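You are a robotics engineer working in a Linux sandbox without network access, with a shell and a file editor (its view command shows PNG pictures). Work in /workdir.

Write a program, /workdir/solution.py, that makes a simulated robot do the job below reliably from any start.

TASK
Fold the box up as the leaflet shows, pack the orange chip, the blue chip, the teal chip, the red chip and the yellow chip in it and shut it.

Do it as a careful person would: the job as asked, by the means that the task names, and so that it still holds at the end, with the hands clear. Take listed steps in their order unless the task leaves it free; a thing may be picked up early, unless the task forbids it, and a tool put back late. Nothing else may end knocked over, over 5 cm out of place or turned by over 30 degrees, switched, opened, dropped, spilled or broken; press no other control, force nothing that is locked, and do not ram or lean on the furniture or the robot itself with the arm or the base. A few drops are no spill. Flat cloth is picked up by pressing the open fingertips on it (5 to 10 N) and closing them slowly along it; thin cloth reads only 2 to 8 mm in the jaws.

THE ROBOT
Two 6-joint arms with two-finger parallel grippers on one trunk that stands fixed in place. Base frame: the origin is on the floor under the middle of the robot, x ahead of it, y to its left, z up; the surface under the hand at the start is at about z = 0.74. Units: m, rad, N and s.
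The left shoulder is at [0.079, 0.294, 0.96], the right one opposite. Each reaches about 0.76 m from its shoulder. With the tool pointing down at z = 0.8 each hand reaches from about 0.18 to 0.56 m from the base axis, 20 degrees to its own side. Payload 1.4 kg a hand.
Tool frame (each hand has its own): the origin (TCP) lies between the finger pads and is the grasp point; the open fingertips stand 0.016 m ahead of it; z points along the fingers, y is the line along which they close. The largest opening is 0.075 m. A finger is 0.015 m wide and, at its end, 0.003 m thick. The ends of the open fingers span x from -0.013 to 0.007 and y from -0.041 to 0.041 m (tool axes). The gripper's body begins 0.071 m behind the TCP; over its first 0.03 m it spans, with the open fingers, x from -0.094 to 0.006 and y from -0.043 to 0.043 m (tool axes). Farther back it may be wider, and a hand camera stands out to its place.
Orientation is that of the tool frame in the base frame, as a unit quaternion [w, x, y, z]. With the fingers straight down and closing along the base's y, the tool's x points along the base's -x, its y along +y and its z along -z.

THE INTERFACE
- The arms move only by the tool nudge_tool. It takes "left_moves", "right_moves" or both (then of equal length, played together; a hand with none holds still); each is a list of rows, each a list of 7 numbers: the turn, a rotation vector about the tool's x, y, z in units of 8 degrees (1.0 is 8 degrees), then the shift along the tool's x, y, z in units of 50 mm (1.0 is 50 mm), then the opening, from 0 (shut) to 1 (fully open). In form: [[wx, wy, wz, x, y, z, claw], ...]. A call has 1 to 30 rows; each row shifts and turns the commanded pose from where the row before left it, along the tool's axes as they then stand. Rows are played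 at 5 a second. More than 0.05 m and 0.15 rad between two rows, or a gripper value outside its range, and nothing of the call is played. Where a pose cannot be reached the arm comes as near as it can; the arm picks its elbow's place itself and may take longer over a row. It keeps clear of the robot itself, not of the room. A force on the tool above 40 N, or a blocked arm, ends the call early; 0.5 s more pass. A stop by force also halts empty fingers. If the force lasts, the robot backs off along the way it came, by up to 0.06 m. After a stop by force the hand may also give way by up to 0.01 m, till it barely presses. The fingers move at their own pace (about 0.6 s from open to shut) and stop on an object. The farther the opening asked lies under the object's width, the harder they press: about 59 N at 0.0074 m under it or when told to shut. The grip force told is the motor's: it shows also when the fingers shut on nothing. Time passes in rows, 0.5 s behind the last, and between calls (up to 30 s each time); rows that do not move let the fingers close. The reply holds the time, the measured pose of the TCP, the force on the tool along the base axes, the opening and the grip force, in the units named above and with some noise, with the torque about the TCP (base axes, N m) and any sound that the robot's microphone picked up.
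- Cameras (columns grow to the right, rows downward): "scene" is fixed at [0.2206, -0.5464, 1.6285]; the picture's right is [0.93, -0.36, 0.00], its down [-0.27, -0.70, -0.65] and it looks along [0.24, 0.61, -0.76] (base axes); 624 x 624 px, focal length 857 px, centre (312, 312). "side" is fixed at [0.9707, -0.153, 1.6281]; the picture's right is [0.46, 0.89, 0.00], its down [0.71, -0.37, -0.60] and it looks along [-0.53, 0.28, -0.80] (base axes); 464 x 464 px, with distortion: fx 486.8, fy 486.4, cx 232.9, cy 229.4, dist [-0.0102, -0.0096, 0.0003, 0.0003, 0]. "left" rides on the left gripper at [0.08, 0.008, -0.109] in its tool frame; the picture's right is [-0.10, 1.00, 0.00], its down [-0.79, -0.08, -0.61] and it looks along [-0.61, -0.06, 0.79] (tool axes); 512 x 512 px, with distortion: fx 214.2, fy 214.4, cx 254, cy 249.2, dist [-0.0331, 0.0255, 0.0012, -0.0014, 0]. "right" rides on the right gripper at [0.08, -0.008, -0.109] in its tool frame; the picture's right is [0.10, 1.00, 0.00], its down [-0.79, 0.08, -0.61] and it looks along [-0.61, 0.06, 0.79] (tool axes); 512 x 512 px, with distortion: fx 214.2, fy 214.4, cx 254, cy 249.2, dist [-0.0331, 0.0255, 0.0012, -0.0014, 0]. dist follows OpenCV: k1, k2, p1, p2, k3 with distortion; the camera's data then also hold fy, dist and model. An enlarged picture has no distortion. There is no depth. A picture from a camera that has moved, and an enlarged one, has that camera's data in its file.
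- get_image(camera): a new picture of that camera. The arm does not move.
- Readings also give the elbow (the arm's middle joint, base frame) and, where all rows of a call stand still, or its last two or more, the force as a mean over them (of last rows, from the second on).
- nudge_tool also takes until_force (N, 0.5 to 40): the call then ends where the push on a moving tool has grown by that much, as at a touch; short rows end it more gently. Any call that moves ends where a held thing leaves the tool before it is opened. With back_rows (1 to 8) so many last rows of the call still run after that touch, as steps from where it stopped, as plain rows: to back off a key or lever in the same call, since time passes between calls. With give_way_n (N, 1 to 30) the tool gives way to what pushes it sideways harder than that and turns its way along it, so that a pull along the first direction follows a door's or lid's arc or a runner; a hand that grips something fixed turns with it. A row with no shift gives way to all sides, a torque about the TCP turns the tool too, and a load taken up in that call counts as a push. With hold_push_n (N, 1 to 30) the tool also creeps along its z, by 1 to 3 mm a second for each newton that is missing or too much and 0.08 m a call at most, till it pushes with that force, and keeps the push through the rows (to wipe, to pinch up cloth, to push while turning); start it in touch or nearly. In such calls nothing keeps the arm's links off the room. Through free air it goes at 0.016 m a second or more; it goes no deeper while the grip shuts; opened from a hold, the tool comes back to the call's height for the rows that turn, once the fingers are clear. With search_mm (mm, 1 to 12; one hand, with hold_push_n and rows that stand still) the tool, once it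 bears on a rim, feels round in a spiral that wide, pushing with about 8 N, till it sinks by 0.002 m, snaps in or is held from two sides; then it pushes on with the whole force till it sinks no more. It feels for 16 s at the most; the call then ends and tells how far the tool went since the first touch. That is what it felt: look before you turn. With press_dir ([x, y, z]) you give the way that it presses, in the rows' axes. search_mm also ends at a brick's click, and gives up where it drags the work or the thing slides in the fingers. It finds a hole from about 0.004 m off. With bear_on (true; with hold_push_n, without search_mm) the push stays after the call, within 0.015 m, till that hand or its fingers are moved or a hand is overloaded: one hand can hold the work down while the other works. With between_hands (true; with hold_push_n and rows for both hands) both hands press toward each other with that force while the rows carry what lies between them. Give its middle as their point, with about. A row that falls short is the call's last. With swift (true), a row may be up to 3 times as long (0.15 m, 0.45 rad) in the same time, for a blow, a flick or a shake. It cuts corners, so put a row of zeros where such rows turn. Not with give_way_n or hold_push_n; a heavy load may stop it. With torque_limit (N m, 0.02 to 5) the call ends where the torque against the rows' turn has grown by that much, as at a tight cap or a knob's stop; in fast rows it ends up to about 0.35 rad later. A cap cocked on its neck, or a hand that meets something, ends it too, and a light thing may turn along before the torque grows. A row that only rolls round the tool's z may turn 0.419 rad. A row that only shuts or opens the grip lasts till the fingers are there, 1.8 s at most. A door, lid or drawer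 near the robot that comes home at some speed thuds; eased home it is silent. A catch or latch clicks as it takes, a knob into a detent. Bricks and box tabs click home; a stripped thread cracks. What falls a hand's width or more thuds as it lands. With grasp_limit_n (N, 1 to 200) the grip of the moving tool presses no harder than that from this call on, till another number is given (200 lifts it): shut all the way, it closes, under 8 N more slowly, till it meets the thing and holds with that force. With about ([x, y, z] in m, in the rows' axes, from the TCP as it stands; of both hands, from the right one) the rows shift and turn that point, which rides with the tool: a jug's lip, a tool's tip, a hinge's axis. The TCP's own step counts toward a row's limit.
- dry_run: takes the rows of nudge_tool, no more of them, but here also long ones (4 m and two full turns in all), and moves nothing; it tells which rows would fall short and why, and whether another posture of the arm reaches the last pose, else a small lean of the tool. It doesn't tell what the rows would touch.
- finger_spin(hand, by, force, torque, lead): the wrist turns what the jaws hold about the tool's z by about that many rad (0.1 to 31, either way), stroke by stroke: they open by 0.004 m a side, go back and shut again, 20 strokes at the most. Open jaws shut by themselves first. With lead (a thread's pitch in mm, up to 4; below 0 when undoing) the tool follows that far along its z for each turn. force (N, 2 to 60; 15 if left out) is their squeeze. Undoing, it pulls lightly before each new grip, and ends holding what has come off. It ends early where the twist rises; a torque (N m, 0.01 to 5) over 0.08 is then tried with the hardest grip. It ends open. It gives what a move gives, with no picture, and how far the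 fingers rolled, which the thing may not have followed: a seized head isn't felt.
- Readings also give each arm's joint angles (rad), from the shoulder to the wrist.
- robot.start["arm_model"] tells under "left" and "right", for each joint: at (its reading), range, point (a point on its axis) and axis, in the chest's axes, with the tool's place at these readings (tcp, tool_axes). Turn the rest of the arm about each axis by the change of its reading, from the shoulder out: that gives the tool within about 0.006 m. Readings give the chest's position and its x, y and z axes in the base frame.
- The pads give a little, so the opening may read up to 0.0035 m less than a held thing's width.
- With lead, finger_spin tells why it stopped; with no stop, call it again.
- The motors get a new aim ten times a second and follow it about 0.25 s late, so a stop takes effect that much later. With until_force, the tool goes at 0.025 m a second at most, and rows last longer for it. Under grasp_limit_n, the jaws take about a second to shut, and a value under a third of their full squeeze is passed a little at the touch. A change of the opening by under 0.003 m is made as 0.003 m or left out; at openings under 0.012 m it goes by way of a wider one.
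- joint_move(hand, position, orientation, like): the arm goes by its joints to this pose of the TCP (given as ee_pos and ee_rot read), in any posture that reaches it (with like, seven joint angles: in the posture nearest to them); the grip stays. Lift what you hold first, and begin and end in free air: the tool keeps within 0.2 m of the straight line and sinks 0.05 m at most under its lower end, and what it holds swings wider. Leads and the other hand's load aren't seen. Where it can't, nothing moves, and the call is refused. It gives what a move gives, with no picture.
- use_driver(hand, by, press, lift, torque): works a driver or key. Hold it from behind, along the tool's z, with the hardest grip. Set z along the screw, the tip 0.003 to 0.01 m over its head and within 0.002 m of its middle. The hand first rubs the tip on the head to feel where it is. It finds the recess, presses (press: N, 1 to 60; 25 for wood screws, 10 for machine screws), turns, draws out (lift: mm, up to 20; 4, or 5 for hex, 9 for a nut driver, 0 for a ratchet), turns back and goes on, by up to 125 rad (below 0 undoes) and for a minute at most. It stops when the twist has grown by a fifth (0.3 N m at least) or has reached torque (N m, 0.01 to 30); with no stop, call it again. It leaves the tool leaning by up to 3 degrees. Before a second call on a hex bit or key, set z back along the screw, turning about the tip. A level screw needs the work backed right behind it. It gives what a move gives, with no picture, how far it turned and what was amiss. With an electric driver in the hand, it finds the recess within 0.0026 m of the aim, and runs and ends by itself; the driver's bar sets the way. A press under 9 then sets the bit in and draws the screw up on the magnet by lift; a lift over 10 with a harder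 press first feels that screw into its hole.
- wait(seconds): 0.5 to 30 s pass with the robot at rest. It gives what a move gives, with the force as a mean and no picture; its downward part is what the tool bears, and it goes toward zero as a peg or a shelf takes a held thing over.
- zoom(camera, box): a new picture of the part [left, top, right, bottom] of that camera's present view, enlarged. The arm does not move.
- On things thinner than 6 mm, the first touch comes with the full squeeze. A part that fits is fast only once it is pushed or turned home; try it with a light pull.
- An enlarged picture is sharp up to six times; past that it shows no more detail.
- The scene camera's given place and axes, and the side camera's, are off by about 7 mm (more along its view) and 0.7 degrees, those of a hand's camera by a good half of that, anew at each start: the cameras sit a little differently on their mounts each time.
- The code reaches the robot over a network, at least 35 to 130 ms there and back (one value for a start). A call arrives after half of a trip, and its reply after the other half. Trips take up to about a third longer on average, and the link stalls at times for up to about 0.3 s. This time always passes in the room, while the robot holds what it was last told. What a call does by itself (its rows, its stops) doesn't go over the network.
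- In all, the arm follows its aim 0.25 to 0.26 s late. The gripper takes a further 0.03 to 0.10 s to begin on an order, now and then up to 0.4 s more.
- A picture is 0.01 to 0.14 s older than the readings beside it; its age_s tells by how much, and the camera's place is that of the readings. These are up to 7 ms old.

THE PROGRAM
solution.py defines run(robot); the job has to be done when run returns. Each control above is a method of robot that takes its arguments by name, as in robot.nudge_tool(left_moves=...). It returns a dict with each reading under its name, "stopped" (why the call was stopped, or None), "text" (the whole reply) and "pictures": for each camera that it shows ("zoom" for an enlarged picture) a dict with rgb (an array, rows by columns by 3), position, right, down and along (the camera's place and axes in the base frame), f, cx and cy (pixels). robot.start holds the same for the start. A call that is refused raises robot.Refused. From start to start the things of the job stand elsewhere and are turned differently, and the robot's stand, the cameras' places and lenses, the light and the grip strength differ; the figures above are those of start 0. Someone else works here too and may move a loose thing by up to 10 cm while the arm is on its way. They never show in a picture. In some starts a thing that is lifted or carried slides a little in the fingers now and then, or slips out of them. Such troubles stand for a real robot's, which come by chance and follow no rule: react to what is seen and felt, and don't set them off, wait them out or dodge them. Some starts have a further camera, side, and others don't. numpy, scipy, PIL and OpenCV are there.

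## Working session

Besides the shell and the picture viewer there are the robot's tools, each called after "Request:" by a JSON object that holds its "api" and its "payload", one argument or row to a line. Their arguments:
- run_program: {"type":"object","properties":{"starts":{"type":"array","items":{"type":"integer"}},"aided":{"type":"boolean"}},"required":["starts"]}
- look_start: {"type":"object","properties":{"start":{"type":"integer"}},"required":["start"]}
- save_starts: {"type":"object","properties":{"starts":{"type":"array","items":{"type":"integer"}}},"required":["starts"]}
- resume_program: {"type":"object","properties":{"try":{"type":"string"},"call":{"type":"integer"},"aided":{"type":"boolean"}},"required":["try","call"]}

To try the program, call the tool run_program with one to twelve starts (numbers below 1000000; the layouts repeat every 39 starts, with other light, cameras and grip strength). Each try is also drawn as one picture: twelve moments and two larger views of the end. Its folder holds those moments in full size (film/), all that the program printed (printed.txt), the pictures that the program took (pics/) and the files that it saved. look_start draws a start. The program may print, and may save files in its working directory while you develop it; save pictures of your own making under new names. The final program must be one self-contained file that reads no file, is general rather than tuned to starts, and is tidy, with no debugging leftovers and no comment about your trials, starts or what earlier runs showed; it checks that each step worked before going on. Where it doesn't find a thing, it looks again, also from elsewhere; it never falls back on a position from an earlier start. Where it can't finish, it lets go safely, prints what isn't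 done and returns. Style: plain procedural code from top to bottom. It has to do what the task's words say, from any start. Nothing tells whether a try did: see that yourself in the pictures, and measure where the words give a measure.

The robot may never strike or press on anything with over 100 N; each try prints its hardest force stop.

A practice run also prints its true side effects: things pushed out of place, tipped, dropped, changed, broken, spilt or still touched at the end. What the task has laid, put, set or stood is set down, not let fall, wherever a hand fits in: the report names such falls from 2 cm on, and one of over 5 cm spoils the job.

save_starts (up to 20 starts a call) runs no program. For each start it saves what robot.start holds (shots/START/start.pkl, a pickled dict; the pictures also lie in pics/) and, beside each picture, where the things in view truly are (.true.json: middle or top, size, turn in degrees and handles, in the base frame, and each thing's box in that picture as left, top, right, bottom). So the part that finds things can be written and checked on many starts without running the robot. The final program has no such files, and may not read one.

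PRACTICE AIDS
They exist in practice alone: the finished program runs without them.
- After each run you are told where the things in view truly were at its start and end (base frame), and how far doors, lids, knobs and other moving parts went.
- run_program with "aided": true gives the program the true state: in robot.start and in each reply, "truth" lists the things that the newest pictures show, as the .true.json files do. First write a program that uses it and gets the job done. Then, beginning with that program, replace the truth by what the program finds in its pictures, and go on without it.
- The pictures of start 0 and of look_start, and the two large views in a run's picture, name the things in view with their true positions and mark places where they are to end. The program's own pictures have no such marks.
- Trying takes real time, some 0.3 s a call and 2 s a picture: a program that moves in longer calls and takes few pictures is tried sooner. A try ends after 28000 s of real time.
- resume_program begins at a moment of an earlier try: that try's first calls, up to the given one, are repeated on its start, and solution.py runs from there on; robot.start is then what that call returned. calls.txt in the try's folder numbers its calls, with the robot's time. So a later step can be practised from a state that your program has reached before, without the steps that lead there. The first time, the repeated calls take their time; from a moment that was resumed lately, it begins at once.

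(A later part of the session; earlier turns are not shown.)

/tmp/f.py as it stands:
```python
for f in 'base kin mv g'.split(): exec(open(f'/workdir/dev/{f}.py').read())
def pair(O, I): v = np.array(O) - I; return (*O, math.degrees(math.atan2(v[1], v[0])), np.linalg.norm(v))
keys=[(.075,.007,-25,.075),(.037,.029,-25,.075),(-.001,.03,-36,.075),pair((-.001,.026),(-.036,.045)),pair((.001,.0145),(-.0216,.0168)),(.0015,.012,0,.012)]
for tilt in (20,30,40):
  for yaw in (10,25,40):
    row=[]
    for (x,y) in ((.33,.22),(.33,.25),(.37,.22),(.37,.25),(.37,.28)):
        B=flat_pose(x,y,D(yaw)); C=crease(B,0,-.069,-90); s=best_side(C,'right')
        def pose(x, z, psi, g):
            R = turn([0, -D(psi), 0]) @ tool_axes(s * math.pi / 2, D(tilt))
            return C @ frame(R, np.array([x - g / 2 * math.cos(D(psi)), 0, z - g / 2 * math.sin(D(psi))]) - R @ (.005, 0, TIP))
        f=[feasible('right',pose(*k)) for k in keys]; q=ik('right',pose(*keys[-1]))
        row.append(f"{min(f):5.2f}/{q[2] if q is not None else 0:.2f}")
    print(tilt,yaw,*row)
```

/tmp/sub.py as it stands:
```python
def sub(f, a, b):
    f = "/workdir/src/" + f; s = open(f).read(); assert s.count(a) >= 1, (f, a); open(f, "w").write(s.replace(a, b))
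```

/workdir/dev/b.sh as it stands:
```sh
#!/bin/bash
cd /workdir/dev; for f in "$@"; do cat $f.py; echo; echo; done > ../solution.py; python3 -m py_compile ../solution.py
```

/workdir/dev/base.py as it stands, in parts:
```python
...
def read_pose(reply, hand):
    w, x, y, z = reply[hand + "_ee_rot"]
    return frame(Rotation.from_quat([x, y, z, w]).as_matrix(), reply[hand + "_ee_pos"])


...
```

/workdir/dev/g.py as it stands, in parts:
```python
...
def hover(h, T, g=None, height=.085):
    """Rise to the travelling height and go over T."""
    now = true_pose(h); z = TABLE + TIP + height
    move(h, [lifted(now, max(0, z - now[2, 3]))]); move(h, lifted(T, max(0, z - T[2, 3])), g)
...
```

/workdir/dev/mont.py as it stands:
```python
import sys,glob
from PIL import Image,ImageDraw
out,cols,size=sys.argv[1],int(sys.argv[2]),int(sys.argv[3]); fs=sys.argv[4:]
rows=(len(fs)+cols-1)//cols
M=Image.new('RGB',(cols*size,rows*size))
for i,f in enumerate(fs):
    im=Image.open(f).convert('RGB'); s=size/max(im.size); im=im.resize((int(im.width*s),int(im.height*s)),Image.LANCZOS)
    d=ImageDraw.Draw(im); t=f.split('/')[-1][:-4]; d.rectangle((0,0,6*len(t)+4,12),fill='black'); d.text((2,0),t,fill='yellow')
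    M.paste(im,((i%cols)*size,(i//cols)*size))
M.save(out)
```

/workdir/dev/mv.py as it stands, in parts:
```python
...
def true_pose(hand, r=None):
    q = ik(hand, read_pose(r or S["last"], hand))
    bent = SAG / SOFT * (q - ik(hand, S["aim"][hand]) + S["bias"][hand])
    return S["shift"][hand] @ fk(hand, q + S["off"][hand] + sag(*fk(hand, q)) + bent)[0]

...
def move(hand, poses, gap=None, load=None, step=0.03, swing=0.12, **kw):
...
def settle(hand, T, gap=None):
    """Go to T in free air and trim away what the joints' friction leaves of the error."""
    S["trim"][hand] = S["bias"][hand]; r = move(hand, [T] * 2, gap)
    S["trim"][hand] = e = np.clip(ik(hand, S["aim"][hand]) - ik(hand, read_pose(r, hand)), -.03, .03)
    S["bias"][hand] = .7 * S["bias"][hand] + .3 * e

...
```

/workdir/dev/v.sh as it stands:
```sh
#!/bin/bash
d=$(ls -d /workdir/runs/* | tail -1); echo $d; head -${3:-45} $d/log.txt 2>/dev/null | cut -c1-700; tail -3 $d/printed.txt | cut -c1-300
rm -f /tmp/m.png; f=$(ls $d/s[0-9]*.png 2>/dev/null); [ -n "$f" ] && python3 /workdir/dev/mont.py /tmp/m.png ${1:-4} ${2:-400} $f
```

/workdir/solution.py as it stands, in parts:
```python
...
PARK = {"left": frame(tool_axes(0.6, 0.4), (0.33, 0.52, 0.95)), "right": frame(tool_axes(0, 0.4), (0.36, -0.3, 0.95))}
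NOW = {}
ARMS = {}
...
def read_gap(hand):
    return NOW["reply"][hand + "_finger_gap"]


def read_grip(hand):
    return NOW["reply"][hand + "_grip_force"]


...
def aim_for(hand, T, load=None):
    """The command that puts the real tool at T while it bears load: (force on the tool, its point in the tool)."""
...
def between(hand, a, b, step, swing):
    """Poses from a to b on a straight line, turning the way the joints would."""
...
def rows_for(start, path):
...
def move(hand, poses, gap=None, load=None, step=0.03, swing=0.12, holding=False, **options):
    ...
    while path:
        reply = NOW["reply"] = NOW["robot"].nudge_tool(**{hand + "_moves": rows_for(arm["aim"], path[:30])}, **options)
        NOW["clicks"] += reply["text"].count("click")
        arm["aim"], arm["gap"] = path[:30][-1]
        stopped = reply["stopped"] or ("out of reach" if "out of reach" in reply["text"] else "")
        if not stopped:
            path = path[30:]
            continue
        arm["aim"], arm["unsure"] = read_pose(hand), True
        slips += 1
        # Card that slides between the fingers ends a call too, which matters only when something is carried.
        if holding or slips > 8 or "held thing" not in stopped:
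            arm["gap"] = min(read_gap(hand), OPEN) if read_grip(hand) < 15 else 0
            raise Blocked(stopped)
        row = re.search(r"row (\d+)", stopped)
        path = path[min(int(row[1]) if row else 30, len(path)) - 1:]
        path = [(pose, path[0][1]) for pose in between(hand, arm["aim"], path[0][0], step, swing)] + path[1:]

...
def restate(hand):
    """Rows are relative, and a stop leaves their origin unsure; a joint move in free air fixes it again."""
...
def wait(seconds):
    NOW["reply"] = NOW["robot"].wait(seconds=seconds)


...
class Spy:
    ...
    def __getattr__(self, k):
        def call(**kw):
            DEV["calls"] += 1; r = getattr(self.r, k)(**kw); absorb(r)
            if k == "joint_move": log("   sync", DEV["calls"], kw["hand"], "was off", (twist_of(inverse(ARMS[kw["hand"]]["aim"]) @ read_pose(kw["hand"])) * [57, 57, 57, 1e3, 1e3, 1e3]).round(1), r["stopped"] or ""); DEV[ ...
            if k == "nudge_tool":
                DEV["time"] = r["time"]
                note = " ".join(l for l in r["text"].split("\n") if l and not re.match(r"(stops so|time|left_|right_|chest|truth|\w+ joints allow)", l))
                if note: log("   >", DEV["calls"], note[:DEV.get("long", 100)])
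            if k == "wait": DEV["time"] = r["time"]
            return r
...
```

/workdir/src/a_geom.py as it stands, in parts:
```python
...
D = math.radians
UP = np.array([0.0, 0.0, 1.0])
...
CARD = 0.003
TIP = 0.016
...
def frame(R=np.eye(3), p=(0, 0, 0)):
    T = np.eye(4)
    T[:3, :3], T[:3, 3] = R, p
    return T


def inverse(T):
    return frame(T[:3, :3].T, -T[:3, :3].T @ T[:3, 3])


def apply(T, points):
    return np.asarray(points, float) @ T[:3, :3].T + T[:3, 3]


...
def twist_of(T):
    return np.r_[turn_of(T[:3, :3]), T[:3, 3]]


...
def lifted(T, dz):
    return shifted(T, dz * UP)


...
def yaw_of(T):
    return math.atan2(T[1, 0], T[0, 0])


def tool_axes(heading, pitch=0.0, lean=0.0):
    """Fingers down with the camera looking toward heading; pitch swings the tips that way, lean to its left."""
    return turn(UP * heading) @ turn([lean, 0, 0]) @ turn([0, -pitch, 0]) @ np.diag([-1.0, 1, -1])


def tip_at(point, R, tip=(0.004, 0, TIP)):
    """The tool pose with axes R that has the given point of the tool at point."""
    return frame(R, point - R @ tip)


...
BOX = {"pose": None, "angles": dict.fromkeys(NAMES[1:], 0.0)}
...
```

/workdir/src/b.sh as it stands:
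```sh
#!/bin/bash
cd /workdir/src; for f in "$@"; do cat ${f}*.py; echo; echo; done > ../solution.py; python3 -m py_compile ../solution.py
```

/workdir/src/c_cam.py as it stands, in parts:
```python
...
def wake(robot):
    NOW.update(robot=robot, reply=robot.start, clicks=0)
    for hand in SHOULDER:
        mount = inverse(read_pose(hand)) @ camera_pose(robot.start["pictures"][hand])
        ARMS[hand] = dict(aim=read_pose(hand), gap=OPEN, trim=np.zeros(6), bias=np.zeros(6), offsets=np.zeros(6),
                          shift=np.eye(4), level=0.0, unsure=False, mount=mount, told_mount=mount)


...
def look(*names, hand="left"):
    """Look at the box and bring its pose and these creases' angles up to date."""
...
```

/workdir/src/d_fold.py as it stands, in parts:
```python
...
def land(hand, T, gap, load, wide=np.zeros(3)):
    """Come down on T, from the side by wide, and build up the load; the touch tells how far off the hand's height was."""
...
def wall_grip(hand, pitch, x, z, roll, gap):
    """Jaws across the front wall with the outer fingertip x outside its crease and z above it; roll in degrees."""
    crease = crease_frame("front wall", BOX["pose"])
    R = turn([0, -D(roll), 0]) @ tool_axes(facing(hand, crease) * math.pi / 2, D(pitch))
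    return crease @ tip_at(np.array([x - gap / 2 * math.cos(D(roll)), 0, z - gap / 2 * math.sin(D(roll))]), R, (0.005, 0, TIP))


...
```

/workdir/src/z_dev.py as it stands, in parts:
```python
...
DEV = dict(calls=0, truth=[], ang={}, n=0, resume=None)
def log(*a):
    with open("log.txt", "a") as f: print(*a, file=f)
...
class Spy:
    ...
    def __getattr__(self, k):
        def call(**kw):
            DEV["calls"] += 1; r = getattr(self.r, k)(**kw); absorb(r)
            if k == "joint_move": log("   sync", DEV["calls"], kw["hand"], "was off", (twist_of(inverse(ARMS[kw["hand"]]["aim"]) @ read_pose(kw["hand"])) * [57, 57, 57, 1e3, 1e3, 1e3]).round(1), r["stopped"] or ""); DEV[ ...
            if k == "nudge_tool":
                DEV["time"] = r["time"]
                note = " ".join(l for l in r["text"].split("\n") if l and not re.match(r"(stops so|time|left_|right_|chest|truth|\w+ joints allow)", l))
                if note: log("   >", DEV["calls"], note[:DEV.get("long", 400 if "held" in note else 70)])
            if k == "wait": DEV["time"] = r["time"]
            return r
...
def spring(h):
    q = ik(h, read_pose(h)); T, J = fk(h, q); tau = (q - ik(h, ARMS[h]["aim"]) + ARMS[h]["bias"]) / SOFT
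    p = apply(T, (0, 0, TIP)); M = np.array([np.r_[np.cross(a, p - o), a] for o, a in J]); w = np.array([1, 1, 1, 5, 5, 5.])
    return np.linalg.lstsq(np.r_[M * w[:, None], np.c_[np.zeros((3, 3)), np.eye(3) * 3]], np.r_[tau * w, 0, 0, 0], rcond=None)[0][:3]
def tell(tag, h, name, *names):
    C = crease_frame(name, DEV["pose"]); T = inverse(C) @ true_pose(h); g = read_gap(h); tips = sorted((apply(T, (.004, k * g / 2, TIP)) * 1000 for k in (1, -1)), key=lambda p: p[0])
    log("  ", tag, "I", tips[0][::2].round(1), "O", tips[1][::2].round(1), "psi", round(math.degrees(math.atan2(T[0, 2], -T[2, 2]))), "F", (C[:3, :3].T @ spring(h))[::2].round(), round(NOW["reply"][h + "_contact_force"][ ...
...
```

Request:
{"api": "resume_program", "payload": {
  "try": "079_start12",
  "call": 469,
  "aided": true
}}

```text
start 12: the program ran to its end; ended at 1221 s after 181 calls; force stops 0; side effects: none; picture: runs/084_start12/film.png
truly, at the start (base frame, m): box middle [0.392, 0.09, 0.741], turned 3.0 degrees; orange chip middle [0.257, -0.189, 0.757], turned -89.0 degrees; box inside top [0.392, 0.092, 0.743], turned 3.0 degrees; blue chip middle [0.297, -0.281, 0.757], turned -94.0 degrees; teal chip middle [0.345, -0.193, 0.757], turned -92.0 degrees; red chip middle [0.385, -0.284, 0.757], turned -88.0 degrees; yellow chip middle [0.433, -0.196, 0.757], turned -95.0 degrees; chip board middle [0.343, -0.238, 0.744], turned -92.0 degrees; box left front ear middle [0.278, -0.011, 0.741], turned to -0.0 degrees (shut 90.0, open 0.0); box left side middle [0.273, 0.083, 0.741], turned to 0.0 degrees (shut 90.0, open 0.0); box front wall middle [0.397, -0.002, 0.741], turned to -0.0 degrees (shut 90.0, open 0.0); box wall top middle [0.398, -0.028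, 0.741], turned to -0.0 degrees (shut 90.0, open 0.0); box inner wall middle [0.4, -0.053, 0.741], turned to 0.0 degrees (shut 90.0, open 0.0); box left back ear middle [0.268, 0.174, 0.741], turned to 0.0 degrees (shut 90.0, open 0.0); yellow cloth middle [0.461, -0.409, 0.757], its own corners [[0.449, -0.427, 0.754], [0.337, -0.405, 0.749], [0.501, -0.349, 0.741], [0.576, -0.455, 0.741]], 28% lying open; box back wall middle [0.386, 0.182, 0.741], turned to -0.0 degrees (shut 90.0, open 0.0)
truly, at the end (base frame, m): box middle [0.388, 0.257, 0.742], turned -1.0 degrees; orange chip middle [0.257, -0.189, 0.757], turned -89.0 degrees; box inside top [0.388, 0.259, 0.743], turned -1.0 degrees; blue chip middle [0.297, -0.281, 0.757], turned -94.0 degrees; teal chip middle [0.345, -0.193, 0.757], turned -92.0 degrees; red chip middle [0.385, -0.284, 0.757], turned -88.0 degrees; yellow chip middle [0.433, -0.196, 0.757], turned -95.0 degrees; box lid flap middle [0.393, 0.506, 0.758], turned to 67.3 degrees (shut 90.0, open 0.0); box left lid wing middle [0.298, 0.44, 0.758], turned to 86.4 degrees (shut 90.0, open 0.0); chip board middle [0.343, -0.238, 0.744], turned -92.0 degrees; box lid middle [0.391, 0.436, 0.741], turned to 0.0 degrees (shut 90.0, open 0.0); yellow cloth middle [0.461, -0.409, 0.757], its own corners [[0.449, -0.427, 0.754], [0.337, -0.405, 0.749], [0.501, -0.349, 0.741], [0.576, -0.455, 0.741]], 28% lying open; box right lid wing middle [0.485, 0.437, 0.758], turned to 85.7 degrees (shut 90.0, open 0.0); box left back ear middle [0.318, 0.326, 0.764], turned to 86.6 degrees (shut 90.0, open 0.0); box back wall middle [0.39, 0.349, 0.742], turned to -0.0 degrees (shut 90.0, open 0.0); box right back ear middle [0.461, 0.325, 0.764], turned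 to 82.7 degrees (shut 90.0, open 0.0)
truly, parts that move: box left front ear turns from 90 (shut) to 0 (open) degrees: -0 at the start, -0 to 89.6 on the way, 89.6 at the end; box left side turns from 90 (shut) to 0 (open) degrees: 0 at the start, 0 to 88.7 on the way, 88.7 at the end; box front wall turns from 90 (shut) to 0 (open) degrees: -0 at the start, -0 to 89.4 on the way, 89.4 at the end; box wall top turns from 90 (shut) to 0 (open) degrees: -0 at the start, -0 to 81.4 on the way, 81.4 at the end; box inner wall turns from 90 (shut) to 0 (open) degrees: 0 at the start, 0 to 97.9 on the way, 97.6 at the end; box left back ear turns from 90 (shut) to 0 (open) degrees: 0 at the start, 0 to 87 on the way, 86.6 at the end; box back wall turns from 90 (shut) to 0 (open) degrees: -0 at the start, -0.5 to -0 on the way, -0 at the end; box right side turns from 90 (shut) to 0 (open) degrees: 88.7 at the start, 88.7 to 88.8 on the way, 88.7 at the end
Stopped: dev stop. Not done: raise the back wall, put the box ready, pack the orange chip, pack the blue chip, pack the teal chip, pack the red chip, pack the yellow chip, shut the lid.
```

```bash
cd /workdir; dev/v.sh 4 400 90
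```

```text
/workdir/runs/084_start12
resume dt 0.10000000000002274
== crease the wings and the flap @call 469 t=833.6
   sync 470 left was off [  5.3  -4.3  -1.3  -7.9   3.7 -20.8] 
   L659 lv2.2 I [-11.9   1.2] O [41.2 -0.5] psi -2 F [ 1. 12.] 23 G 15 g53.1 1.7 
   L672 lv2.2 I [-13.8   0.6] O [39.2 -1.1] psi -2 F [ 1. 11.] 22 G 11 g53.1 1.9 
   L674 lv2.2 I [-11.8   2.3] O [27.7 21. ] psi 25 F [4. 7.] 25 G 0 g43.7 7.4 
482 roll_up:False ['right wing 7'] at [0.358 0.216] 21  
   L659 lv1.1 I [-21.9   0.7] O [40.6 -1. ] psi -2 F [ 1. 10.] 16 G 9 g62.6 11.3 
   L672 lv1.1 I [-22.1   0.8] O [40.5 -0.7] psi -1 F [ 1. 10.] 16 G 9 g62.6 11.6 
   L674 lv1.1 I [-14.1   3.5] O [23.5 30.4] psi 36 F [ 4. 10.] 13 G 1 g46.2 68.2 
494 roll_up:False ['right wing 31'] at [0.354 0.213] 22 moved [-5. -1.]  
   L659 lv0.3 I [-28.9   0.3] O [36.2 -0.8] psi -1 F [-0. 11.] 18 G 9 g65.1 32.1 
   L674 lv0.3 I [-27.8   3.2] O [ 0.2 26.7] psi 40 F [-3. 21.] 10 G 0 g36.5 110.8 
   L687 lv0.3 I [-25.8   3.9] O [-8.1 19.1] psi 41 F [-6. 28.] 12 G 0 g23.3 131.2 
507 roll_up:True ['right wing 75'] at [0.353 0.213] 22  
   L659 lv0.3 I [-40.1   0.4] O [12.4 -1. ] psi -1 F [-0. 11.] 18 G 0 g52.5 78.1 
   L674 lv0.3 I [-38.5   1.6] O [11.2 22. ] psi 22 F [ 1. 11.] 22 G 0 g53.8 95.6 
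   L687 lv0.3 I [-39.8   3.3] O [-18.8  20.2] psi 39 F [-3. 22.] 11 G 0 g26.9 144.1 
519 roll_up:True ['right wing 86'] at [0.354 0.214] 22  
529 carry [] at [0.341 0.245] -27 moved [-8. -4.]  
   L659 lv0.3 I [-14.8   0.3] O [35.6 -1.8] psi -2 F [-0. 13.] 21 G 5 g50.4 0.6 
   L672 lv0.3 I [-12.8   0. ] O [33.6 -1.9] psi -2 F [ 0. 13.] 20 G 10 g46.4 0.6 
   L674 lv0.3 I [-11.5   1.1] O [28.8 19.4] psi 24 F [-1. 17.] 22 G 6 g44.3 35.5 
540 roll_up:False ['left wing 13'] at [0.338 0.247] -27 moved [-4.  0.]  
   L659 lv1.1 I [-31.2   0.8] O [31.5 -1.2] psi -2 F [ 0. 14.] 20 G 1 g62.8 12.6 
   L674 lv1.1 I [-22.3   2.9] O [14.8 30.1] psi 36 F [-0. 17.] 23 G 6 g46.0 76.3 
551 roll_up:False ['left wing 37'] at [0.335 0.247] -26  
   L659 lv0.5 I [-29.2  -0. ] O [26.8 -2.2] psi -2 F [-1. 11.] 20 G 0 g56.1 37.1 
   L674 lv0.5 I [-25.9   2.5] O [ 2.1 25.3] psi 39 F [-1. 18.] 24 G 0 g36.1 100.3 
   L687 lv0.5 I [-24.1   3.5] O [-9.6 15.9] psi 41 F [ 1. 18.] 24 G 0 g19.1 126.1 
565 roll_up:True ['left wing 72'] at [0.332 0.248] -26 moved [-3. -0.]  
   L659 lv0.5 I [-42.3  -0.1] O [16.5 -1.7] psi -2 F [ 0. 12.] 21 G 0 g58.8 71.6 
   L674 lv0.5 I [-42.1   0.9] O [ 9.3 21.1] psi 21 F [-1. 13.] 19 G 0 g55.2 81.4 
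   L687 lv0.5 I [-39.1   3.4] O [-16.9  21.7] psi 40 F [ 1. 16.] 20 G 0 g28.8 130.0 
577 roll_up:True ['left wing 75'] at [0.331 0.248] -26  
   L659 lv0.5 I [-42.4  -0. ] O [12.8 -2. ] psi -2 F [ 0. 13.] 21 G 0 g55.2 75.4 
   L674 lv0.5 I [-42.1   0.8] O [ 9.3 20.5] psi 21 F [-2. 15.] 20 G 0 g55.0 83.0 
   L687 lv0.5 I [-39.4   3. ] O [-18.9  19.8] psi 39 F [-0. 18.] 23 G 0 g26.5 137.1 
589 roll_up:True ['left wing 82'] at [0.33  0.247] -25  
   L659 lv0.5 I [-42.2   0.4] O [ 6.1 -1.5] psi -2 F [-0. 13.] 19 G 0 g48.3 81.5 
   L674 lv0.5 I [-41.    1.1] O [ 8.5 20.3] psi 21 F [-3. 15.] 22 G 0 g53.1 82.2 
   L687 lv0.5 I [-39.1   3. ] O [-22.6  16.3] psi 39 F [-0. 18.] 22 G 0 g21.2 144.7 
601 roll_up:True ['left wing 86'] at [0.328 0.247] -25  
611 carry [] at [0.388 0.253] -1 moved [-2.  3.]  
   L659 lv0.5 I [-13.3  -0.1] O [37.8 -2.2] psi -2 F [ 0. 13.] 21 G 8 g51.2 0.1 
   L672 lv0.5 I [-13.6  -0. ] O [37.4 -2.2] psi -2 F [ 0. 13.] 21 G 8 g51.0 0.1 
   L674 lv0.5 I [-12.1   0.8] O [30.6 20. ] psi 24 F [ 1. 15.] 23 G 7 g46.8 36.3 
622 roll_up:False ['flap 12'] at [0.388 0.253] -1  
   L659 lv0.5 I [-24.9   0.7] O [37.6 -1.3] psi -2 F [ 0. 11.] 16 G 11 g62.6 13.3 
   L672 lv0.5 I [-24.9   0.8] O [37.5 -1.2] psi -2 F [ 1. 11.] 16 G 10 g62.4 13.3 
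   L674 lv0.5 I [-22.6   2.2] O [14.  29.1] psi 36 F [ 3. 13.] 18 G 5 g45.4 78.4 
633 roll_up:False ['flap 37'] at [0.388 0.255] -1  
   L659 lv0.5 I [-28.6   0.3] O [30.1 -1.9] psi -2 F [-0. 12.] 19 G 5 g58.8 37.5 
   L674 lv0.5 I [-26.3   2.1] O [ 1.5 25.1] psi 40 F [-0. 17.] 22 G 0 g36.1 108.3 
   L687 lv0.5 I [-26.6   2.3] O [-2.1 23.7] psi 41 F [-0. 17.] 22 G 0 g32.5 114.2 
645 roll_up:True ['flap 67'] at [0.388 0.257] -1  
   sync 647 right was off [ 0.3 -0.1 -0.1  0.8 -0.4  1.6] 
Stopped: dev stop. Not done: raise the back wall, put the box ready, pack the orange chip, pack the blue chip, pack the teal chip, pack the red chip, pack the yellow chip, shut the lid.
```

```bash
cd /workdir/src; cat > x1.py <<'EOF'
def run(robot):
    wake(robot); DEV["step"] = DEV["resume"]; DEV["long"] = 700
    def grip(z): return wall_grip("left", 0, -0.003, z, 0, 0)
    def t(tag): tell(tag, "left", "front wall", "wall top", "inner wall")
    for G, z in ((14, .025), (200, .025), (200, .012)):
        look("front wall", "wall top", "inner wall")
        hover("left", grip(z), 0.03); settle("left", grip(0.06)); move("left", [grip(z)] * 2); t("in")
        move("left", [grip(z)] * 4, 0, grasp_limit_n=G); t(G)
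        for force in (10, 20, 26):
            move("left", [grip(z - .003)] * 3, 0, (force * UP, (0.005, 0, TIP))); t(force)
        move("left", [grip(z - .003)] * 4, 0.02, grasp_limit_n=200); t("open")
        if NOW["clicks"] > 1: break
    look("front wall", "wall top", "inner wall")
EOF
./b.sh a_ b_ c_cam d_ e_ y_truth z_ x1
```

```text
(no output)
```

Request:
{"api": "resume_program", "payload": {
  "try": "079_start35",
  "call": 555,
  "aided": true
}}

```text
start 35: the program ran to its end; ended at 976 s after 19 calls; force stops 0; side effects: none; picture: runs/085_start35/film.png
truly, at the start (base frame, m): box middle [0.501, 0.303, 0.741], turned 7.0 degrees; orange chip middle [0.437, 0.019, 0.757], turned -82.0 degrees; box inside top [0.501, 0.305, 0.743], turned 7.0 degrees; blue chip middle [0.488, -0.067, 0.757], turned -87.0 degrees; teal chip middle [0.525, 0.026, 0.757], turned -85.0 degrees; red chip middle [0.576, -0.06, 0.757], turned -81.0 degrees; yellow chip middle [0.613, 0.034, 0.757], turned -88.0 degrees; box left front ear middle [0.395, 0.194, 0.741], turned to -0.0 degrees (shut 90.0, open 0.0); box left side middle [0.383, 0.288, 0.741], turned to 0.0 degrees (shut 90.0, open 0.0); blue work shorts middle [0.499, -0.519, 0.773], its own corners (two of the hem, then the upper outer ends) [[0.453, -0.509, 0.741], [0.462, -0.638, 0.741], [0.567, -0.637, 0.746], [0.592, -0.489, 0.742]], the middle of its top edge [0.519, -0.595, 0.741], 18% lying open; box left back ear middle [0.371, 0.378, 0.741], turned to 0.0 degrees (shut 90.0, open 0.0); box front wall middle [0.513, 0.212, 0.741], turned to -0.0 degrees (shut 90.0, open 0.0); box wall top middle [0.516, 0.187, 0.741], turned to -0.0 degrees (shut 90.0, open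 0.0); box inner wall middle [0.519, 0.161, 0.741], turned to 0.0 degrees (shut 90.0, open 0.0); box back wall middle [0.489, 0.394, 0.741], turned to -0.0 degrees (shut 90.0, open 0.0); box left lid wing middle [0.369, 0.469, 0.741], turned to 0.0 degrees (shut 90.0, open 0.0)
truly, at the end (base frame, m): box middle [0.359, 0.226, 0.742], turned 20.0 degrees; orange chip middle [0.437, 0.019, 0.757], turned -82.0 degrees; box inside top [0.358, 0.228, 0.743], turned 20.0 degrees; blue chip middle [0.488, -0.067, 0.757], turned -87.0 degrees; teal chip middle [0.525, 0.026, 0.757], turned -85.0 degrees; red chip middle [0.576, -0.06, 0.757], turned -81.0 degrees; yellow chip middle [0.613, 0.034, 0.757], turned -88.0 degrees; box wall top middle [0.382, 0.164, 0.787], turned to 80.6 degrees (shut 90.0, open 0.0); box inner wall middle [0.381, 0.168, 0.765], turned to 98.4 degrees (shut 90.0, open 0.0); box front wall middle [0.383, 0.161, 0.764], turned to 89.9 degrees (shut 90.0, open 0.0); box left front ear middle [0.318, 0.14, 0.765], turned to 89.6 degrees (shut 90.0, open 0.0); box right side middle [0.45, 0.26, 0.764], turned to 88.8 degrees (shut 90.0, open 0.0); box left side middle [0.268, 0.192, 0.764], turned to 88.8 degrees (shut 90.0, open 0.0); box right back ear middle [0.402, 0.315, 0.764], turned to 83.4 degrees (shut 90.0, open 0.0); box left back ear middle [0.268, 0.266, 0.764], turned to 82.2 degrees (shut 90.0, open 0.0); box back wall middle [0.327, 0.312, 0.742], turned to -0.0 degrees (shut 90.0, open 0.0)
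truly, parts that move: box left front ear turns from 90 (shut) to 0 (open) degrees: -0 at the start, -0 to 89.6 on the way, 89.6 at the end; box left side turns from 90 (shut) to 0 (open) degrees: 0 at the start, 0 to 88.8 on the way, 88.8 at the end; box left back ear turns from 90 (shut) to 0 (open) degrees: 0 at the start, 0 to 82.2 on the way, 82.2 at the end; box front wall turns from 90 (shut) to 0 (open) degrees: -0 at the start, -0 to 90 on the way, 89.9 at the end; box wall top turns from 90 (shut) to 0 (open) degrees: -0 at the start, -0 to 80.6 on the way, 80.6 at the end; box inner wall turns from 90 (shut) to 0 (open) degrees: 0 at the start, 0 to 110.5 on the way, 98.4 at the end; box back wall turns from 90 (shut) to 0 (open) degrees: -0 at the start, -0.5 to -0 on the way, -0 at the end; box left lid wing turns from 90 (shut) to 0 (open) degrees: 0 at the start, 0 to 0 on the way, 0 at the end
```

```bash
cd /workdir; dev/v.sh 4 400 90
```

```text
/workdir/runs/085_start35
resume dt -5.599999999999909
inexact resume
   sync 456 left was off [0. 0. 0. 0. 0. 0.] 
   sync 457 right was off [0. 0. 0. 0. 0. 0.] 
   sync 459 left was off [ 0.1 -0.9  0.5 -4.7  0.1  3.1] 
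462  ['front wall 90', 'wall top 70', 'inner wall 108'] at [0.36  0.223] 20  fw=90 wt=70 iw=108 rs=88 rfe=74 rbe=83 ls=88 lfe=90 lbe=82
   in I [-18.2  26. ] O [12.  26.2] psi 0 F [-1.  8.] 2 G 0 g30.2 89.7 70.0 108.0 
   14 I [-5.  24.4] O [ 3.6 24.4] psi 0 F [-0.  5.] 1 G 28 g8.6 90.0 69.5 110.5 
   10 I [-5.5 23.5] O [ 3.1 23.6] psi 0 F [-2. 19.] 20 G 28 g8.6 90.0 70.2 109.9 
   > 468 heard: click, click
   20 I [-6.9 21.3] O [ 1.9 21.3] psi 0 F [-2. 25.] 29 G 29 g8.8 89.9 80.1 100.4 
   26 I [-7.4 18.8] O [ 1.4 18.8] psi 0 F [-1. 28.] 31 G 29 g8.8 90.0 80.3 100.2 
   open I [-11.7  18. ] O [ 8.3 17.9] psi 0 F [-1.  0.] -1 G 0 g20.0 89.9 80.6 98.4 
474  ['front wall 90', 'wall top 81', 'inner wall 98'] at [0.359 0.226] 20 moved [0. 3.]  fw=90 wt=81 iw=98 rs=89 rfe=74 rbe=83 ls=89 lfe=90 lbe=82
```

```bash
cd /workdir/src; cat > x1.py <<'EOF'
def run(robot):
    wake(robot); DEV["step"] = DEV["resume"]; DEV["long"] = 700
    def t(tag): log(tag, "L", spring("left").round(), np.round(NOW["reply"]["left_contact_force"]), (read_pose("left")[:3, 3] * 1000).round(1), "R", spring("right").round(), read_gap("right"), read_grip("right"))
    look("front wall", "wall top", "inner wall")
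    A = tip_at(apply(BOX["pose"], (-0.01, 0.025, CARD / 2)), tool_axes(yaw_of(BOX["pose"]), D(10), D(-33)), (0.005, 0, TIP))
    land("left", A, 0, (15 * UP, (0.005, 0, TIP))); t("landed")
    def raw(hand, T, gap, **k):
        rows = [(p, gap) for p in between(hand, ARMS[hand]["aim"], T, .006, .1)]
        r = NOW["reply"] = NOW["robot"].nudge_tool(**{hand + "_moves": rows_for(ARMS[hand]["aim"], rows)}, **k); log("stopped:", r["stopped"]); ARMS[hand]["aim"] = T
    g = lambda z: wall_grip("right", 30, 0.003, z, 0, 0.012)
    hover("right", g(.07), .03, .1); settle("right", g(.06)); move("right", g(.038)); move("right", [g(.038)] * 4, 0, grasp_limit_n=4); t("pinched")
    raw("right", aim_for("right", g(.08)), 0); t("pulled"); wait(1); t("waited")
    log("right read - aim", (twist_of(inverse(ARMS["right"]["aim"]) @ read_pose("right")) * [57, 57, 57, 1e3, 1e3, 1e3]).round(1))
    ARMS["right"]["aim"] = read_pose("right"); move("right", [g(.1)] * 2, .03, grasp_limit_n=200); t("up")
EOF
./b.sh a_ b_ c_cam d_ e_ y_truth z_ x1
```

```text
(no output)
```

Request:
{"api": "resume_program", "payload": {
  "try": "079_start35",
  "call": 555,
  "aided": true
}}

```text
start 35: the program ran to its end; ended at 982 s after 19 calls; force stops 0; side effects: sample box is still touched; picture: runs/086_start35/film.png
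truly, at the start (base frame, m): box middle [0.501, 0.303, 0.741], turned 7.0 degrees; orange chip middle [0.437, 0.019, 0.757], turned -82.0 degrees; box inside top [0.501, 0.305, 0.743], turned 7.0 degrees; blue chip middle [0.488, -0.067, 0.757], turned -87.0 degrees; teal chip middle [0.525, 0.026, 0.757], turned -85.0 degrees; red chip middle [0.576, -0.06, 0.757], turned -81.0 degrees; yellow chip middle [0.613, 0.034, 0.757], turned -88.0 degrees; box left front ear middle [0.395, 0.194, 0.741], turned to -0.0 degrees (shut 90.0, open 0.0); box left side middle [0.383, 0.288, 0.741], turned to 0.0 degrees (shut 90.0, open 0.0); blue work shorts middle [0.499, -0.519, 0.773], its own corners (two of the hem, then the upper outer ends) [[0.453, -0.509, 0.741], [0.462, -0.638, 0.741], [0.567, -0.637, 0.746], [0.592, -0.489, 0.742]], the middle of its top edge [0.519, -0.595, 0.741], 18% lying open; box left back ear middle [0.371, 0.378, 0.741], turned to 0.0 degrees (shut 90.0, open 0.0); box front wall middle [0.513, 0.212, 0.741], turned to -0.0 degrees (shut 90.0, open 0.0); box wall top middle [0.516, 0.187, 0.741], turned to -0.0 degrees (shut 90.0, open 0.0); box inner wall middle [0.519, 0.161, 0.741], turned to 0.0 degrees (shut 90.0, open 0.0); box back wall middle [0.489, 0.394, 0.741], turned to -0.0 degrees (shut 90.0, open 0.0); box left lid wing middle [0.369, 0.469, 0.741], turned to 0.0 degrees (shut 90.0, open 0.0)
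truly, at the end (base frame, m): box middle [0.358, 0.218, 0.741], turned 18.0 degrees; orange chip middle [0.437, 0.019, 0.757], turned -82.0 degrees; box inside top [0.358, 0.219, 0.743], turned 18.0 degrees; blue chip middle [0.488, -0.067, 0.757], turned -87.0 degrees; teal chip middle [0.525, 0.026, 0.757], turned -85.0 degrees; red chip middle [0.576, -0.06, 0.757], turned -81.0 degrees; yellow chip middle [0.613, 0.034, 0.757], turned -88.0 degrees; box back wall middle [0.33, 0.305, 0.741], turned to 0.1 degrees (shut 90.0, open 0.0); box left back ear middle [0.268, 0.261, 0.765], turned to 82.2 degrees (shut 90.0, open 0.0); box inner wall middle [0.38, 0.15, 0.788], turned to 55.4 degrees (shut 90.0, open 0.0); box right back ear middle [0.406, 0.305, 0.765], turned to 83.4 degrees (shut 90.0, open 0.0); box left side middle [0.265, 0.188, 0.764], turned to 86.9 degrees (shut 90.0, open 0.0); box wall top middle [0.388, 0.128, 0.781], turned to 60.8 degrees (shut 90.0, open 0.0); box right side middle [0.451, 0.248, 0.764], turned to 86.9 degrees (shut 90.0, open 0.0); box front wall middle [0.384, 0.139, 0.76], turned to 53.2 degrees (shut 90.0, open 0.0); box left front ear middle [0.313, 0.132, 0.766], turned to 85.1 degrees (shut 90.0, open 0.0)
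truly, parts that move: box left front ear turns from 90 (shut) to 0 (open) degrees: -0 at the start, -0 to 89.6 on the way, 85.1 at the end; box left side turns from 90 (shut) to 0 (open) degrees: 0 at the start, 0 to 88.3 on the way, 86.9 at the end; box left back ear turns from 90 (shut) to 0 (open) degrees: 0 at the start, 0 to 82.2 on the way, 82.2 at the end; box front wall turns from 90 (shut) to 0 (open) degrees: -0 at the start, -0 to 89.7 on the way, 53.2 at the end; box wall top turns from 90 (shut) to 0 (open) degrees: -0 at the start, -0 to 70 on the way, 60.8 at the end; box inner wall turns from 90 (shut) to 0 (open) degrees: 0 at the start, 0 to 108 on the way, 55.4 at the end; box back wall turns from 90 (shut) to 0 (open) degrees: -0 at the start, -0 to 9 on the way, 0.1 at the end; box left lid wing turns from 90 (shut) to 0 (open) degrees: 0 at the start, 0 to 0 on the way, 0 at the end
```

```bash
cd /workdir; dev/v.sh 4 400 90
```

```text
/workdir/runs/086_start35
resume dt -5.599999999999909
inexact resume
   sync 456 left was off [0. 0. 0. 0. 0. 0.] 
   sync 457 right was off [0. 0. 0. 0. 0. 0.] 
   sync 459 left was off [ 0.1 -0.9  0.5 -4.7  0.1  3.1] 
462  ['front wall 90', 'wall top 70', 'inner wall 108'] at [0.36  0.223] 20  fw=90 wt=70 iw=108 rs=88 rfe=74 rbe=83 ls=88 lfe=90 lbe=82
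landed L [ 2. -3.  9.] [ 2. -1.  9.] [340.2 258.1 762.7] R [ 0. -0. -0.] 0.0299 0.1
   sync 467 right was off [ 0.   0.   0.  -0.1 -0.1  0. ] 
pinched L [ 2. -3.  9.] [ 0. -0. 10.] [340.2 258.4 762.6] R [-1. -1.  1.] 0.0091 7.4
stopped: None
pulled L [-2.  0. 20.] [-0.  2. 19.] [339.  253.4 767.8] R [  2.   4. -14.] 0.0094 35.1
waited L [-2.  0. 20.] [ 0.  3. 18.] [339.  253.2 767.9] R [  2.   4. -14.] 0.0094 34.4
right read - aim [ 0.3  2.2 -0.3 15.5 -1.5 11.1]
up L [-0. -2. 12.] [-1.  1. 11.] [337.2 257.5 762.5] R [-1. -1.  7.] 0.0304 0.0
```

```bash
cd /workdir/src; cat > x1.py <<'EOF'
def run(robot):
    wake(robot); DEV["step"] = DEV["resume"]; DEV["long"] = 700
    def t(tag): log(tag, "L", spring("left").round(), np.round(NOW["reply"]["left_contact_force"]), (read_pose("left")[:3, 3] * 1000).round(1), "R", spring("right").round(), read_gap("right"), read_grip("right"))
    A = tip_at(apply(BOX["pose"], (-0.01, 0.025, CARD / 2)), tool_axes(yaw_of(BOX["pose"]), D(10), D(-33)), (0.005, 0, TIP))
    land("left", A, 0, (15 * UP, (0.005, 0, TIP))); t("landed")
    def raw(hand, T, gap, n=None, **k):
        rows = [(p, gap) for p in between(hand, ARMS[hand]["aim"], T, .006, .1)]
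        r = NOW["reply"] = NOW["robot"].nudge_tool(**{hand + "_moves": n or rows_for(ARMS[hand]["aim"], rows)}, **k); log("stopped:", r["stopped"]); ARMS[hand]["aim"] = T
    raw("right", ARMS["right"]["aim"], 1, [[0, 0, 0, -.9, 0, 0, 1]] * 9); t("far"); wait(1); t("waited")
    restate("right"); t("restated"); move("right", PARK["right"])
    g = lambda z: wall_grip("right", 30, 0.003, z, 0, 0.012)
    hover("right", g(.07), .03, .1); settle("right", g(.06)); move("right", g(.038)); move("right", [g(.038)] * 4, 0, grasp_limit_n=10); t("pinched")
    raw("right", aim_for("right", g(.038) @ frame(p=(0, 0, -.12))), 0.008 , grasp_limit_n=3); t("pulled"); wait(1); t("waited")
    restate("right"); move("right", g(.1), .03, grasp_limit_n=200)
    T = tip_at(np.array([.42, .08, .76]), tool_axes(.7, .5)); move("right", [lifted(T, .08), T]); raw("right", aim_for("right", lifted(T, -.04)), .03, until_force=8);  t("touched"); wait(1); t("waited")
    move("left", [true_pose("left")] * 2); t("left moved")
EOF
./b.sh a_ b_ c_cam d_ e_ y_truth z_ x1
```

```text
(no output)
```

Request:
{"api": "resume_program", "payload": {
  "try": "079_start35",
  "call": 555,
  "aided": true
}}

```text
start 35: the program ran to its end; ended at 995 s after 25 calls; force stops 0; side effects: sb board is still touched; picture: runs/087_start35/film.png
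truly, at the start (base frame, m): box middle [0.501, 0.303, 0.741], turned 7.0 degrees; orange chip middle [0.437, 0.019, 0.757], turned -82.0 degrees; box inside top [0.501, 0.305, 0.743], turned 7.0 degrees; blue chip middle [0.488, -0.067, 0.757], turned -87.0 degrees; teal chip middle [0.525, 0.026, 0.757], turned -85.0 degrees; red chip middle [0.576, -0.06, 0.757], turned -81.0 degrees; yellow chip middle [0.613, 0.034, 0.757], turned -88.0 degrees; box left front ear middle [0.395, 0.194, 0.741], turned to -0.0 degrees (shut 90.0, open 0.0); box left side middle [0.383, 0.288, 0.741], turned to 0.0 degrees (shut 90.0, open 0.0); blue work shorts middle [0.499, -0.519, 0.773], its own corners (two of the hem, then the upper outer ends) [[0.453, -0.509, 0.741], [0.462, -0.638, 0.741], [0.567, -0.637, 0.746], [0.592, -0.489, 0.742]], the middle of its top edge [0.519, -0.595, 0.741], 18% lying open; box left back ear middle [0.371, 0.378, 0.741], turned to 0.0 degrees (shut 90.0, open 0.0); box front wall middle [0.513, 0.212, 0.741], turned to -0.0 degrees (shut 90.0, open 0.0); box wall top middle [0.516, 0.187, 0.741], turned to -0.0 degrees (shut 90.0, open 0.0); box inner wall middle [0.519, 0.161, 0.741], turned to 0.0 degrees (shut 90.0, open 0.0); box back wall middle [0.489, 0.394, 0.741], turned to -0.0 degrees (shut 90.0, open 0.0); box left lid wing middle [0.369, 0.469, 0.741], turned to 0.0 degrees (shut 90.0, open 0.0)
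truly, at the end (base frame, m): box middle [0.35, 0.212, 0.742], turned 13.0 degrees; orange chip middle [0.437, 0.019, 0.757], turned -82.0 degrees; box inside top [0.35, 0.214, 0.743], turned 13.0 degrees; blue chip middle [0.489, -0.067, 0.757], turned -87.0 degrees; teal chip middle [0.525, 0.026, 0.757], turned -85.0 degrees; red chip middle [0.576, -0.06, 0.757], turned -81.0 degrees; yellow chip middle [0.613, 0.034, 0.757], turned -88.0 degrees; box wall top middle [0.372, 0.119, 0.781], turned to 56.2 degrees (shut 90.0, open 0.0); box back wall middle [0.329, 0.302, 0.742], turned to 0.0 degrees (shut 90.0, open 0.0); box front wall middle [0.369, 0.132, 0.76], turned to 52.5 degrees (shut 90.0, open 0.0); box left back ear middle [0.264, 0.263, 0.765], turned to 82.2 degrees (shut 90.0, open 0.0); box inner wall middle [0.367, 0.142, 0.788], turned to 60.5 degrees (shut 90.0, open 0.0); box left side middle [0.255, 0.19, 0.764], turned to 86.7 degrees (shut 90.0, open 0.0); box right back ear middle [0.405, 0.296, 0.765], turned to 83.4 degrees (shut 90.0, open 0.0); box left front ear middle [0.298, 0.13, 0.766], turned to 84.8 degrees (shut 90.0, open 0.0); box right side middle [0.445, 0.235, 0.764], turned to 86.7 degrees (shut 90.0, open 0.0)
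truly, parts that move: box left front ear turns from 90 (shut) to 0 (open) degrees: -0 at the start, -0 to 89.6 on the way, 84.8 at the end; box left side turns from 90 (shut) to 0 (open) degrees: 0 at the start, 0 to 88.3 on the way, 86.7 at the end; box left back ear turns from 90 (shut) to 0 (open) degrees: 0 at the start, 0 to 82.2 on the way, 82.2 at the end; box front wall turns from 90 (shut) to 0 (open) degrees: -0 at the start, -0 to 90 on the way, 52.5 at the end; box wall top turns from 90 (shut) to 0 (open) degrees: -0 at the start, -0 to 70 on the way, 56.2 at the end; box inner wall turns from 90 (shut) to 0 (open) degrees: 0 at the start, 0 to 110.6 on the way, 60.5 at the end; box back wall turns from 90 (shut) to 0 (open) degrees: -0 at the start, -0 to 0.2 on the way, 0 at the end; box left lid wing turns from 90 (shut) to 0 (open) degrees: 0 at the start, 0 to 0 on the way, 0 at the end
```

```bash
cd /workdir; dev/v.sh 4 400 90
```

```text
/workdir/runs/087_start35
resume dt -5.599999999999909
inexact resume
   sync 456 left was off [0. 0. 0. 0. 0. 0.] 
   sync 457 right was off [0. 0. 0. 0. 0. 0.] 
   sync 459 left was off [ 0.1 -0.9  0.5 -4.6 -0.2  3.1] 
landed L [ 0. -1. 13.] [ 1.  1. 12.] [339.3 257.7 762.4] R [ 0. -0. -0.] 0.0299 0.0
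   > 465 right hand out of reach, approached as far as the arm can: row 5 (row 5: joint 4 at its end (1 is at the shoulder); short by 0.026 m and 0.0 rad)
stopped: None
far L [ 0. -1. 13.] [ 2.  2. 12.] [339.3 257.7 762.4] R [  41.   -3. -166.] 0.0746 0.0
waited L [ 0. -1. 13.] [ 0.  0. 13.] [339.3 257.7 762.4] R [  37.   -2. -165.] 0.0746 0.0
   sync 467 right was off [ 2.000e-01 -7.000e-01  4.000e-01 -2.004e+02  2.200e+00  9.000e-01] 
restated L [ 0. -1. 13.] [-0.  2. 12.] [339.3 257.7 762.4] R [-0.  0. -1.] 0.0746 0.1
pinched L [-0. -1. 13.] [ 1.  1. 13.] [339.3 257.7 762.4] R [ 0.  0. -0.] 0.0083 31.6
stopped: None
pulled L [-3. -1. 16.] [-0.  0. 13.] [331.6 254.6 762. ] R [ 2.  3. -6.] 0.0078 0.1
waited L [-3. -1. 17.] [-1.  0. 12.] [331.6 254.7 762. ] R [ 2.  3. -5.] 0.0078 0.0
   sync 475 right was off [-0.3  0.2 -0.1  0.6  1.7  3.6] 
   > 478 stopped in row 5 (right hand): the force on the tool changed by as much as was asked; the commanded pose now lies on the row's line, as far along as the tool got
stopped: stopped in row 5 (right hand): the force on the tool changed by as much as was asked; the commanded pose now lies on the row's line, as far along as the tool got
touched L [-4.  1. 21.] [-0.  1.  5.] [331.6 253.  764. ] R [-16. -16.  43.] 0.0299 0.0
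waited L [-4.  0. 20.] [0. 1. 4.] [331.7 252.9 764. ] R [-16. -16.  43.] 0.0299 0.0
left moved L [-4.  3. 16.] [ 1. -1. -2.] [333.8 239.3 777.5] R [-16. -16.  43.] 0.0299 0.0
```

```bash
cd /workdir/src; python3 - <<'EOF'
exec(open('/tmp/sub.py').read())
sub("b_arm.py", '''        arm["aim"], arm["unsure"] = read_pose(hand), True
        slips += 1''', '''        # A stop sets the commands of both hands back to where the hands stand.
        other = "left" if hand == "right" else "right"
        pressing = ARMS[other]["aim"]
        for reset in (hand, other) if reply["stopped"] else (hand,):
            ARMS[reset].update(aim=read_pose(reset), unsure=True)
        slips += 1''')
sub("b_arm.py", '''        row = re.search(r"row (\\d+)", stopped)
''', '''        if np.linalg.norm((pressing - ARMS[other]["aim"])[:3, 3]) > 0.005:
            back = [(pose, ARMS[other]["gap"]) for pose in between(other, ARMS[other]["aim"], pressing, step, swing)]
            NOW["robot"].nudge_tool(**{other + "_moves": rows_for(ARMS[other]["aim"], back)})
            ARMS[other]["aim"] = pressing
        row = re.search(r"row (\\d+)", stopped)
''')
sub("z_dev.py", 'DEV.get("long", 100)', 'DEV.get("long", 400 if "held" in note else 70)')
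EOF
cd /workdir; python3 - <<'EOF'
import json,glob,numpy as np,math
for s in range(39):
    T={}
    for f in glob.glob(f'shots/{s}/pics/*.true.json'):
        j=json.load(open(f)); j=j if isinstance(j,list) else j.get('things',j)
        for t in j: T[t['name']]=t
    b=T.get('chip board'); bx=T['box']
    if b:
        c=np.array(b['centre'][:2]); a=math.radians(b['yaw']); R=np.array([[math.cos(a),-math.sin(a)],[math.sin(a),math.cos(a)]]); sz=b['size']
        P=np.array([c+R@(i*sz[0]/2,k*sz[1]/2) for i in(-1,1) for k in(-1,1)]); P=P[np.argsort(-P[:,1])][:2]
        print(s,'box',bx['centre'][:2],bx['yaw'],'board',b['centre'][:2],b['yaw'],'top corners',P.round(2).tolist() if P[0,1]>0 else '')
    else: print(s,'box',bx['centre'][:2],bx['yaw'],'chips ymax',max(t['centre'][1] for n,t in T.items() if n.endswith('chip')))
EOF
```

```text
0 box [0.349, 0.309] 124.0 chips ymax -0.032
1 box [0.409, 0.159] -87.0 chips ymax -0.107
2 box [0.296, 0.239] -92.0 chips ymax -0.018
3 box [0.392, 0.213] -5.0 chips ymax -0.082
4 box [0.483, 0.149] -13.0 board [0.488, -0.204] -91.0 top corners 
5 box [0.452, 0.184] 2.0 board [0.406, -0.144] -97.0 top corners 
6 box [0.521, 0.189] -17.0 board [0.485, -0.139] -81.0 top corners 
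7 box [0.503, 0.311] -114.0 board [0.424, -0.065] 104.0 top corners [[0.53, 0.05], [0.28, -0.01]]
8 box [0.414, 0.194] -77.0 board [0.41, -0.172] -101.0 top corners 
9 box [0.411, 0.204] 15.0 chips ymax -0.122
10 box [0.375, 0.153] -33.0 board [0.331, -0.126] -98.0 top corners 
11 box [0.516, 0.326] -19.0 chips ymax 0.043
12 box [0.392, 0.09] 3.0 board [0.343, -0.238] -92.0 top corners 
13 box [0.506, 0.234] -23.0 chips ymax -0.038
14 box [0.336, 0.269] -76.0 board [0.37, -0.006] -72.0 top corners [[0.47, 0.12], [0.22, 0.04]]
15 box [0.363, 0.152] -73.0 board [0.478, -0.197] -93.0 top corners 
16 box [0.497, 0.061] -55.0 board [0.434, -0.244] -92.0 top corners 
17 box [0.369, 0.232] -55.0 board [0.464, -0.065] -87.0 top corners [[0.59, 0.03], [0.33, 0.02]]
18 box [0.498, 0.164] 22.0 board [0.458, -0.128] -84.0 top corners 
19 box [0.475, 0.147] -33.0 board [0.458, -0.186] -88.0 top corners 
20 box [0.483, 0.223] -28.0 board [0.432, -0.076] -83.0 top corners [[0.55, 0.03], [0.29, -0.0]]
21 box [0.373, 0.125] 35.0 board [0.317, -0.179] -84.0 top corners 
22 box [0.437, 0.172] -66.0 chips ymax -0.146
23 box [0.495, 0.35] -95.0 chips ymax 0.111
24 box [0.495, 0.149] -34.0 chips ymax -0.115
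25 box [0.389, 0.245] -50.0 chips ymax 0.009
26 box [0.46, 0.214] -108.0 board [0.412, -0.078] 178.0 top corners [[0.33, 0.06], [0.51, 0.05]]
27 box [0.279, 0.084] -57.0 board [0.334, -0.191] 96.0 top corners 
28 box [0.434, 0.243] 124.0 chips ymax -0.092
29 box [0.383, 0.213] 169.0 board [0.37, -0.183] -86.0 top corners 
30 box [0.344, 0.141] 1.0 board [0.359, -0.218] -73.0 top corners 
31 box [0.413, 0.164] -29.0 board [0.442, -0.109] -75.0 top corners [[0.54, 0.01], [0.29, -0.06]]
32 box [0.546, 0.211] 42.0 board [0.519, -0.152] -90.0 top corners 
33 box [0.412, 0.277] 38.0 board [0.437, -0.079] -77.0 top corners [[0.54, 0.04], [0.29, -0.02]]
34 box [0.461, 0.201] -16.0 board [0.361, -0.061] -95.0 top corners [[0.24, 0.04], [0.5, 0.02]]
35 box [0.501, 0.303] 7.0 chips ymax 0.034
36 box [0.302, 0.194] -97.0 board [0.334, -0.185] -81.0 top corners 
37 box [0.449, 0.077] -19.0 board [0.372, -0.235] -87.0 top corners 
38 box [0.416, 0.146] -120.0 board [0.336, -0.115] 83.0 top corners 
```

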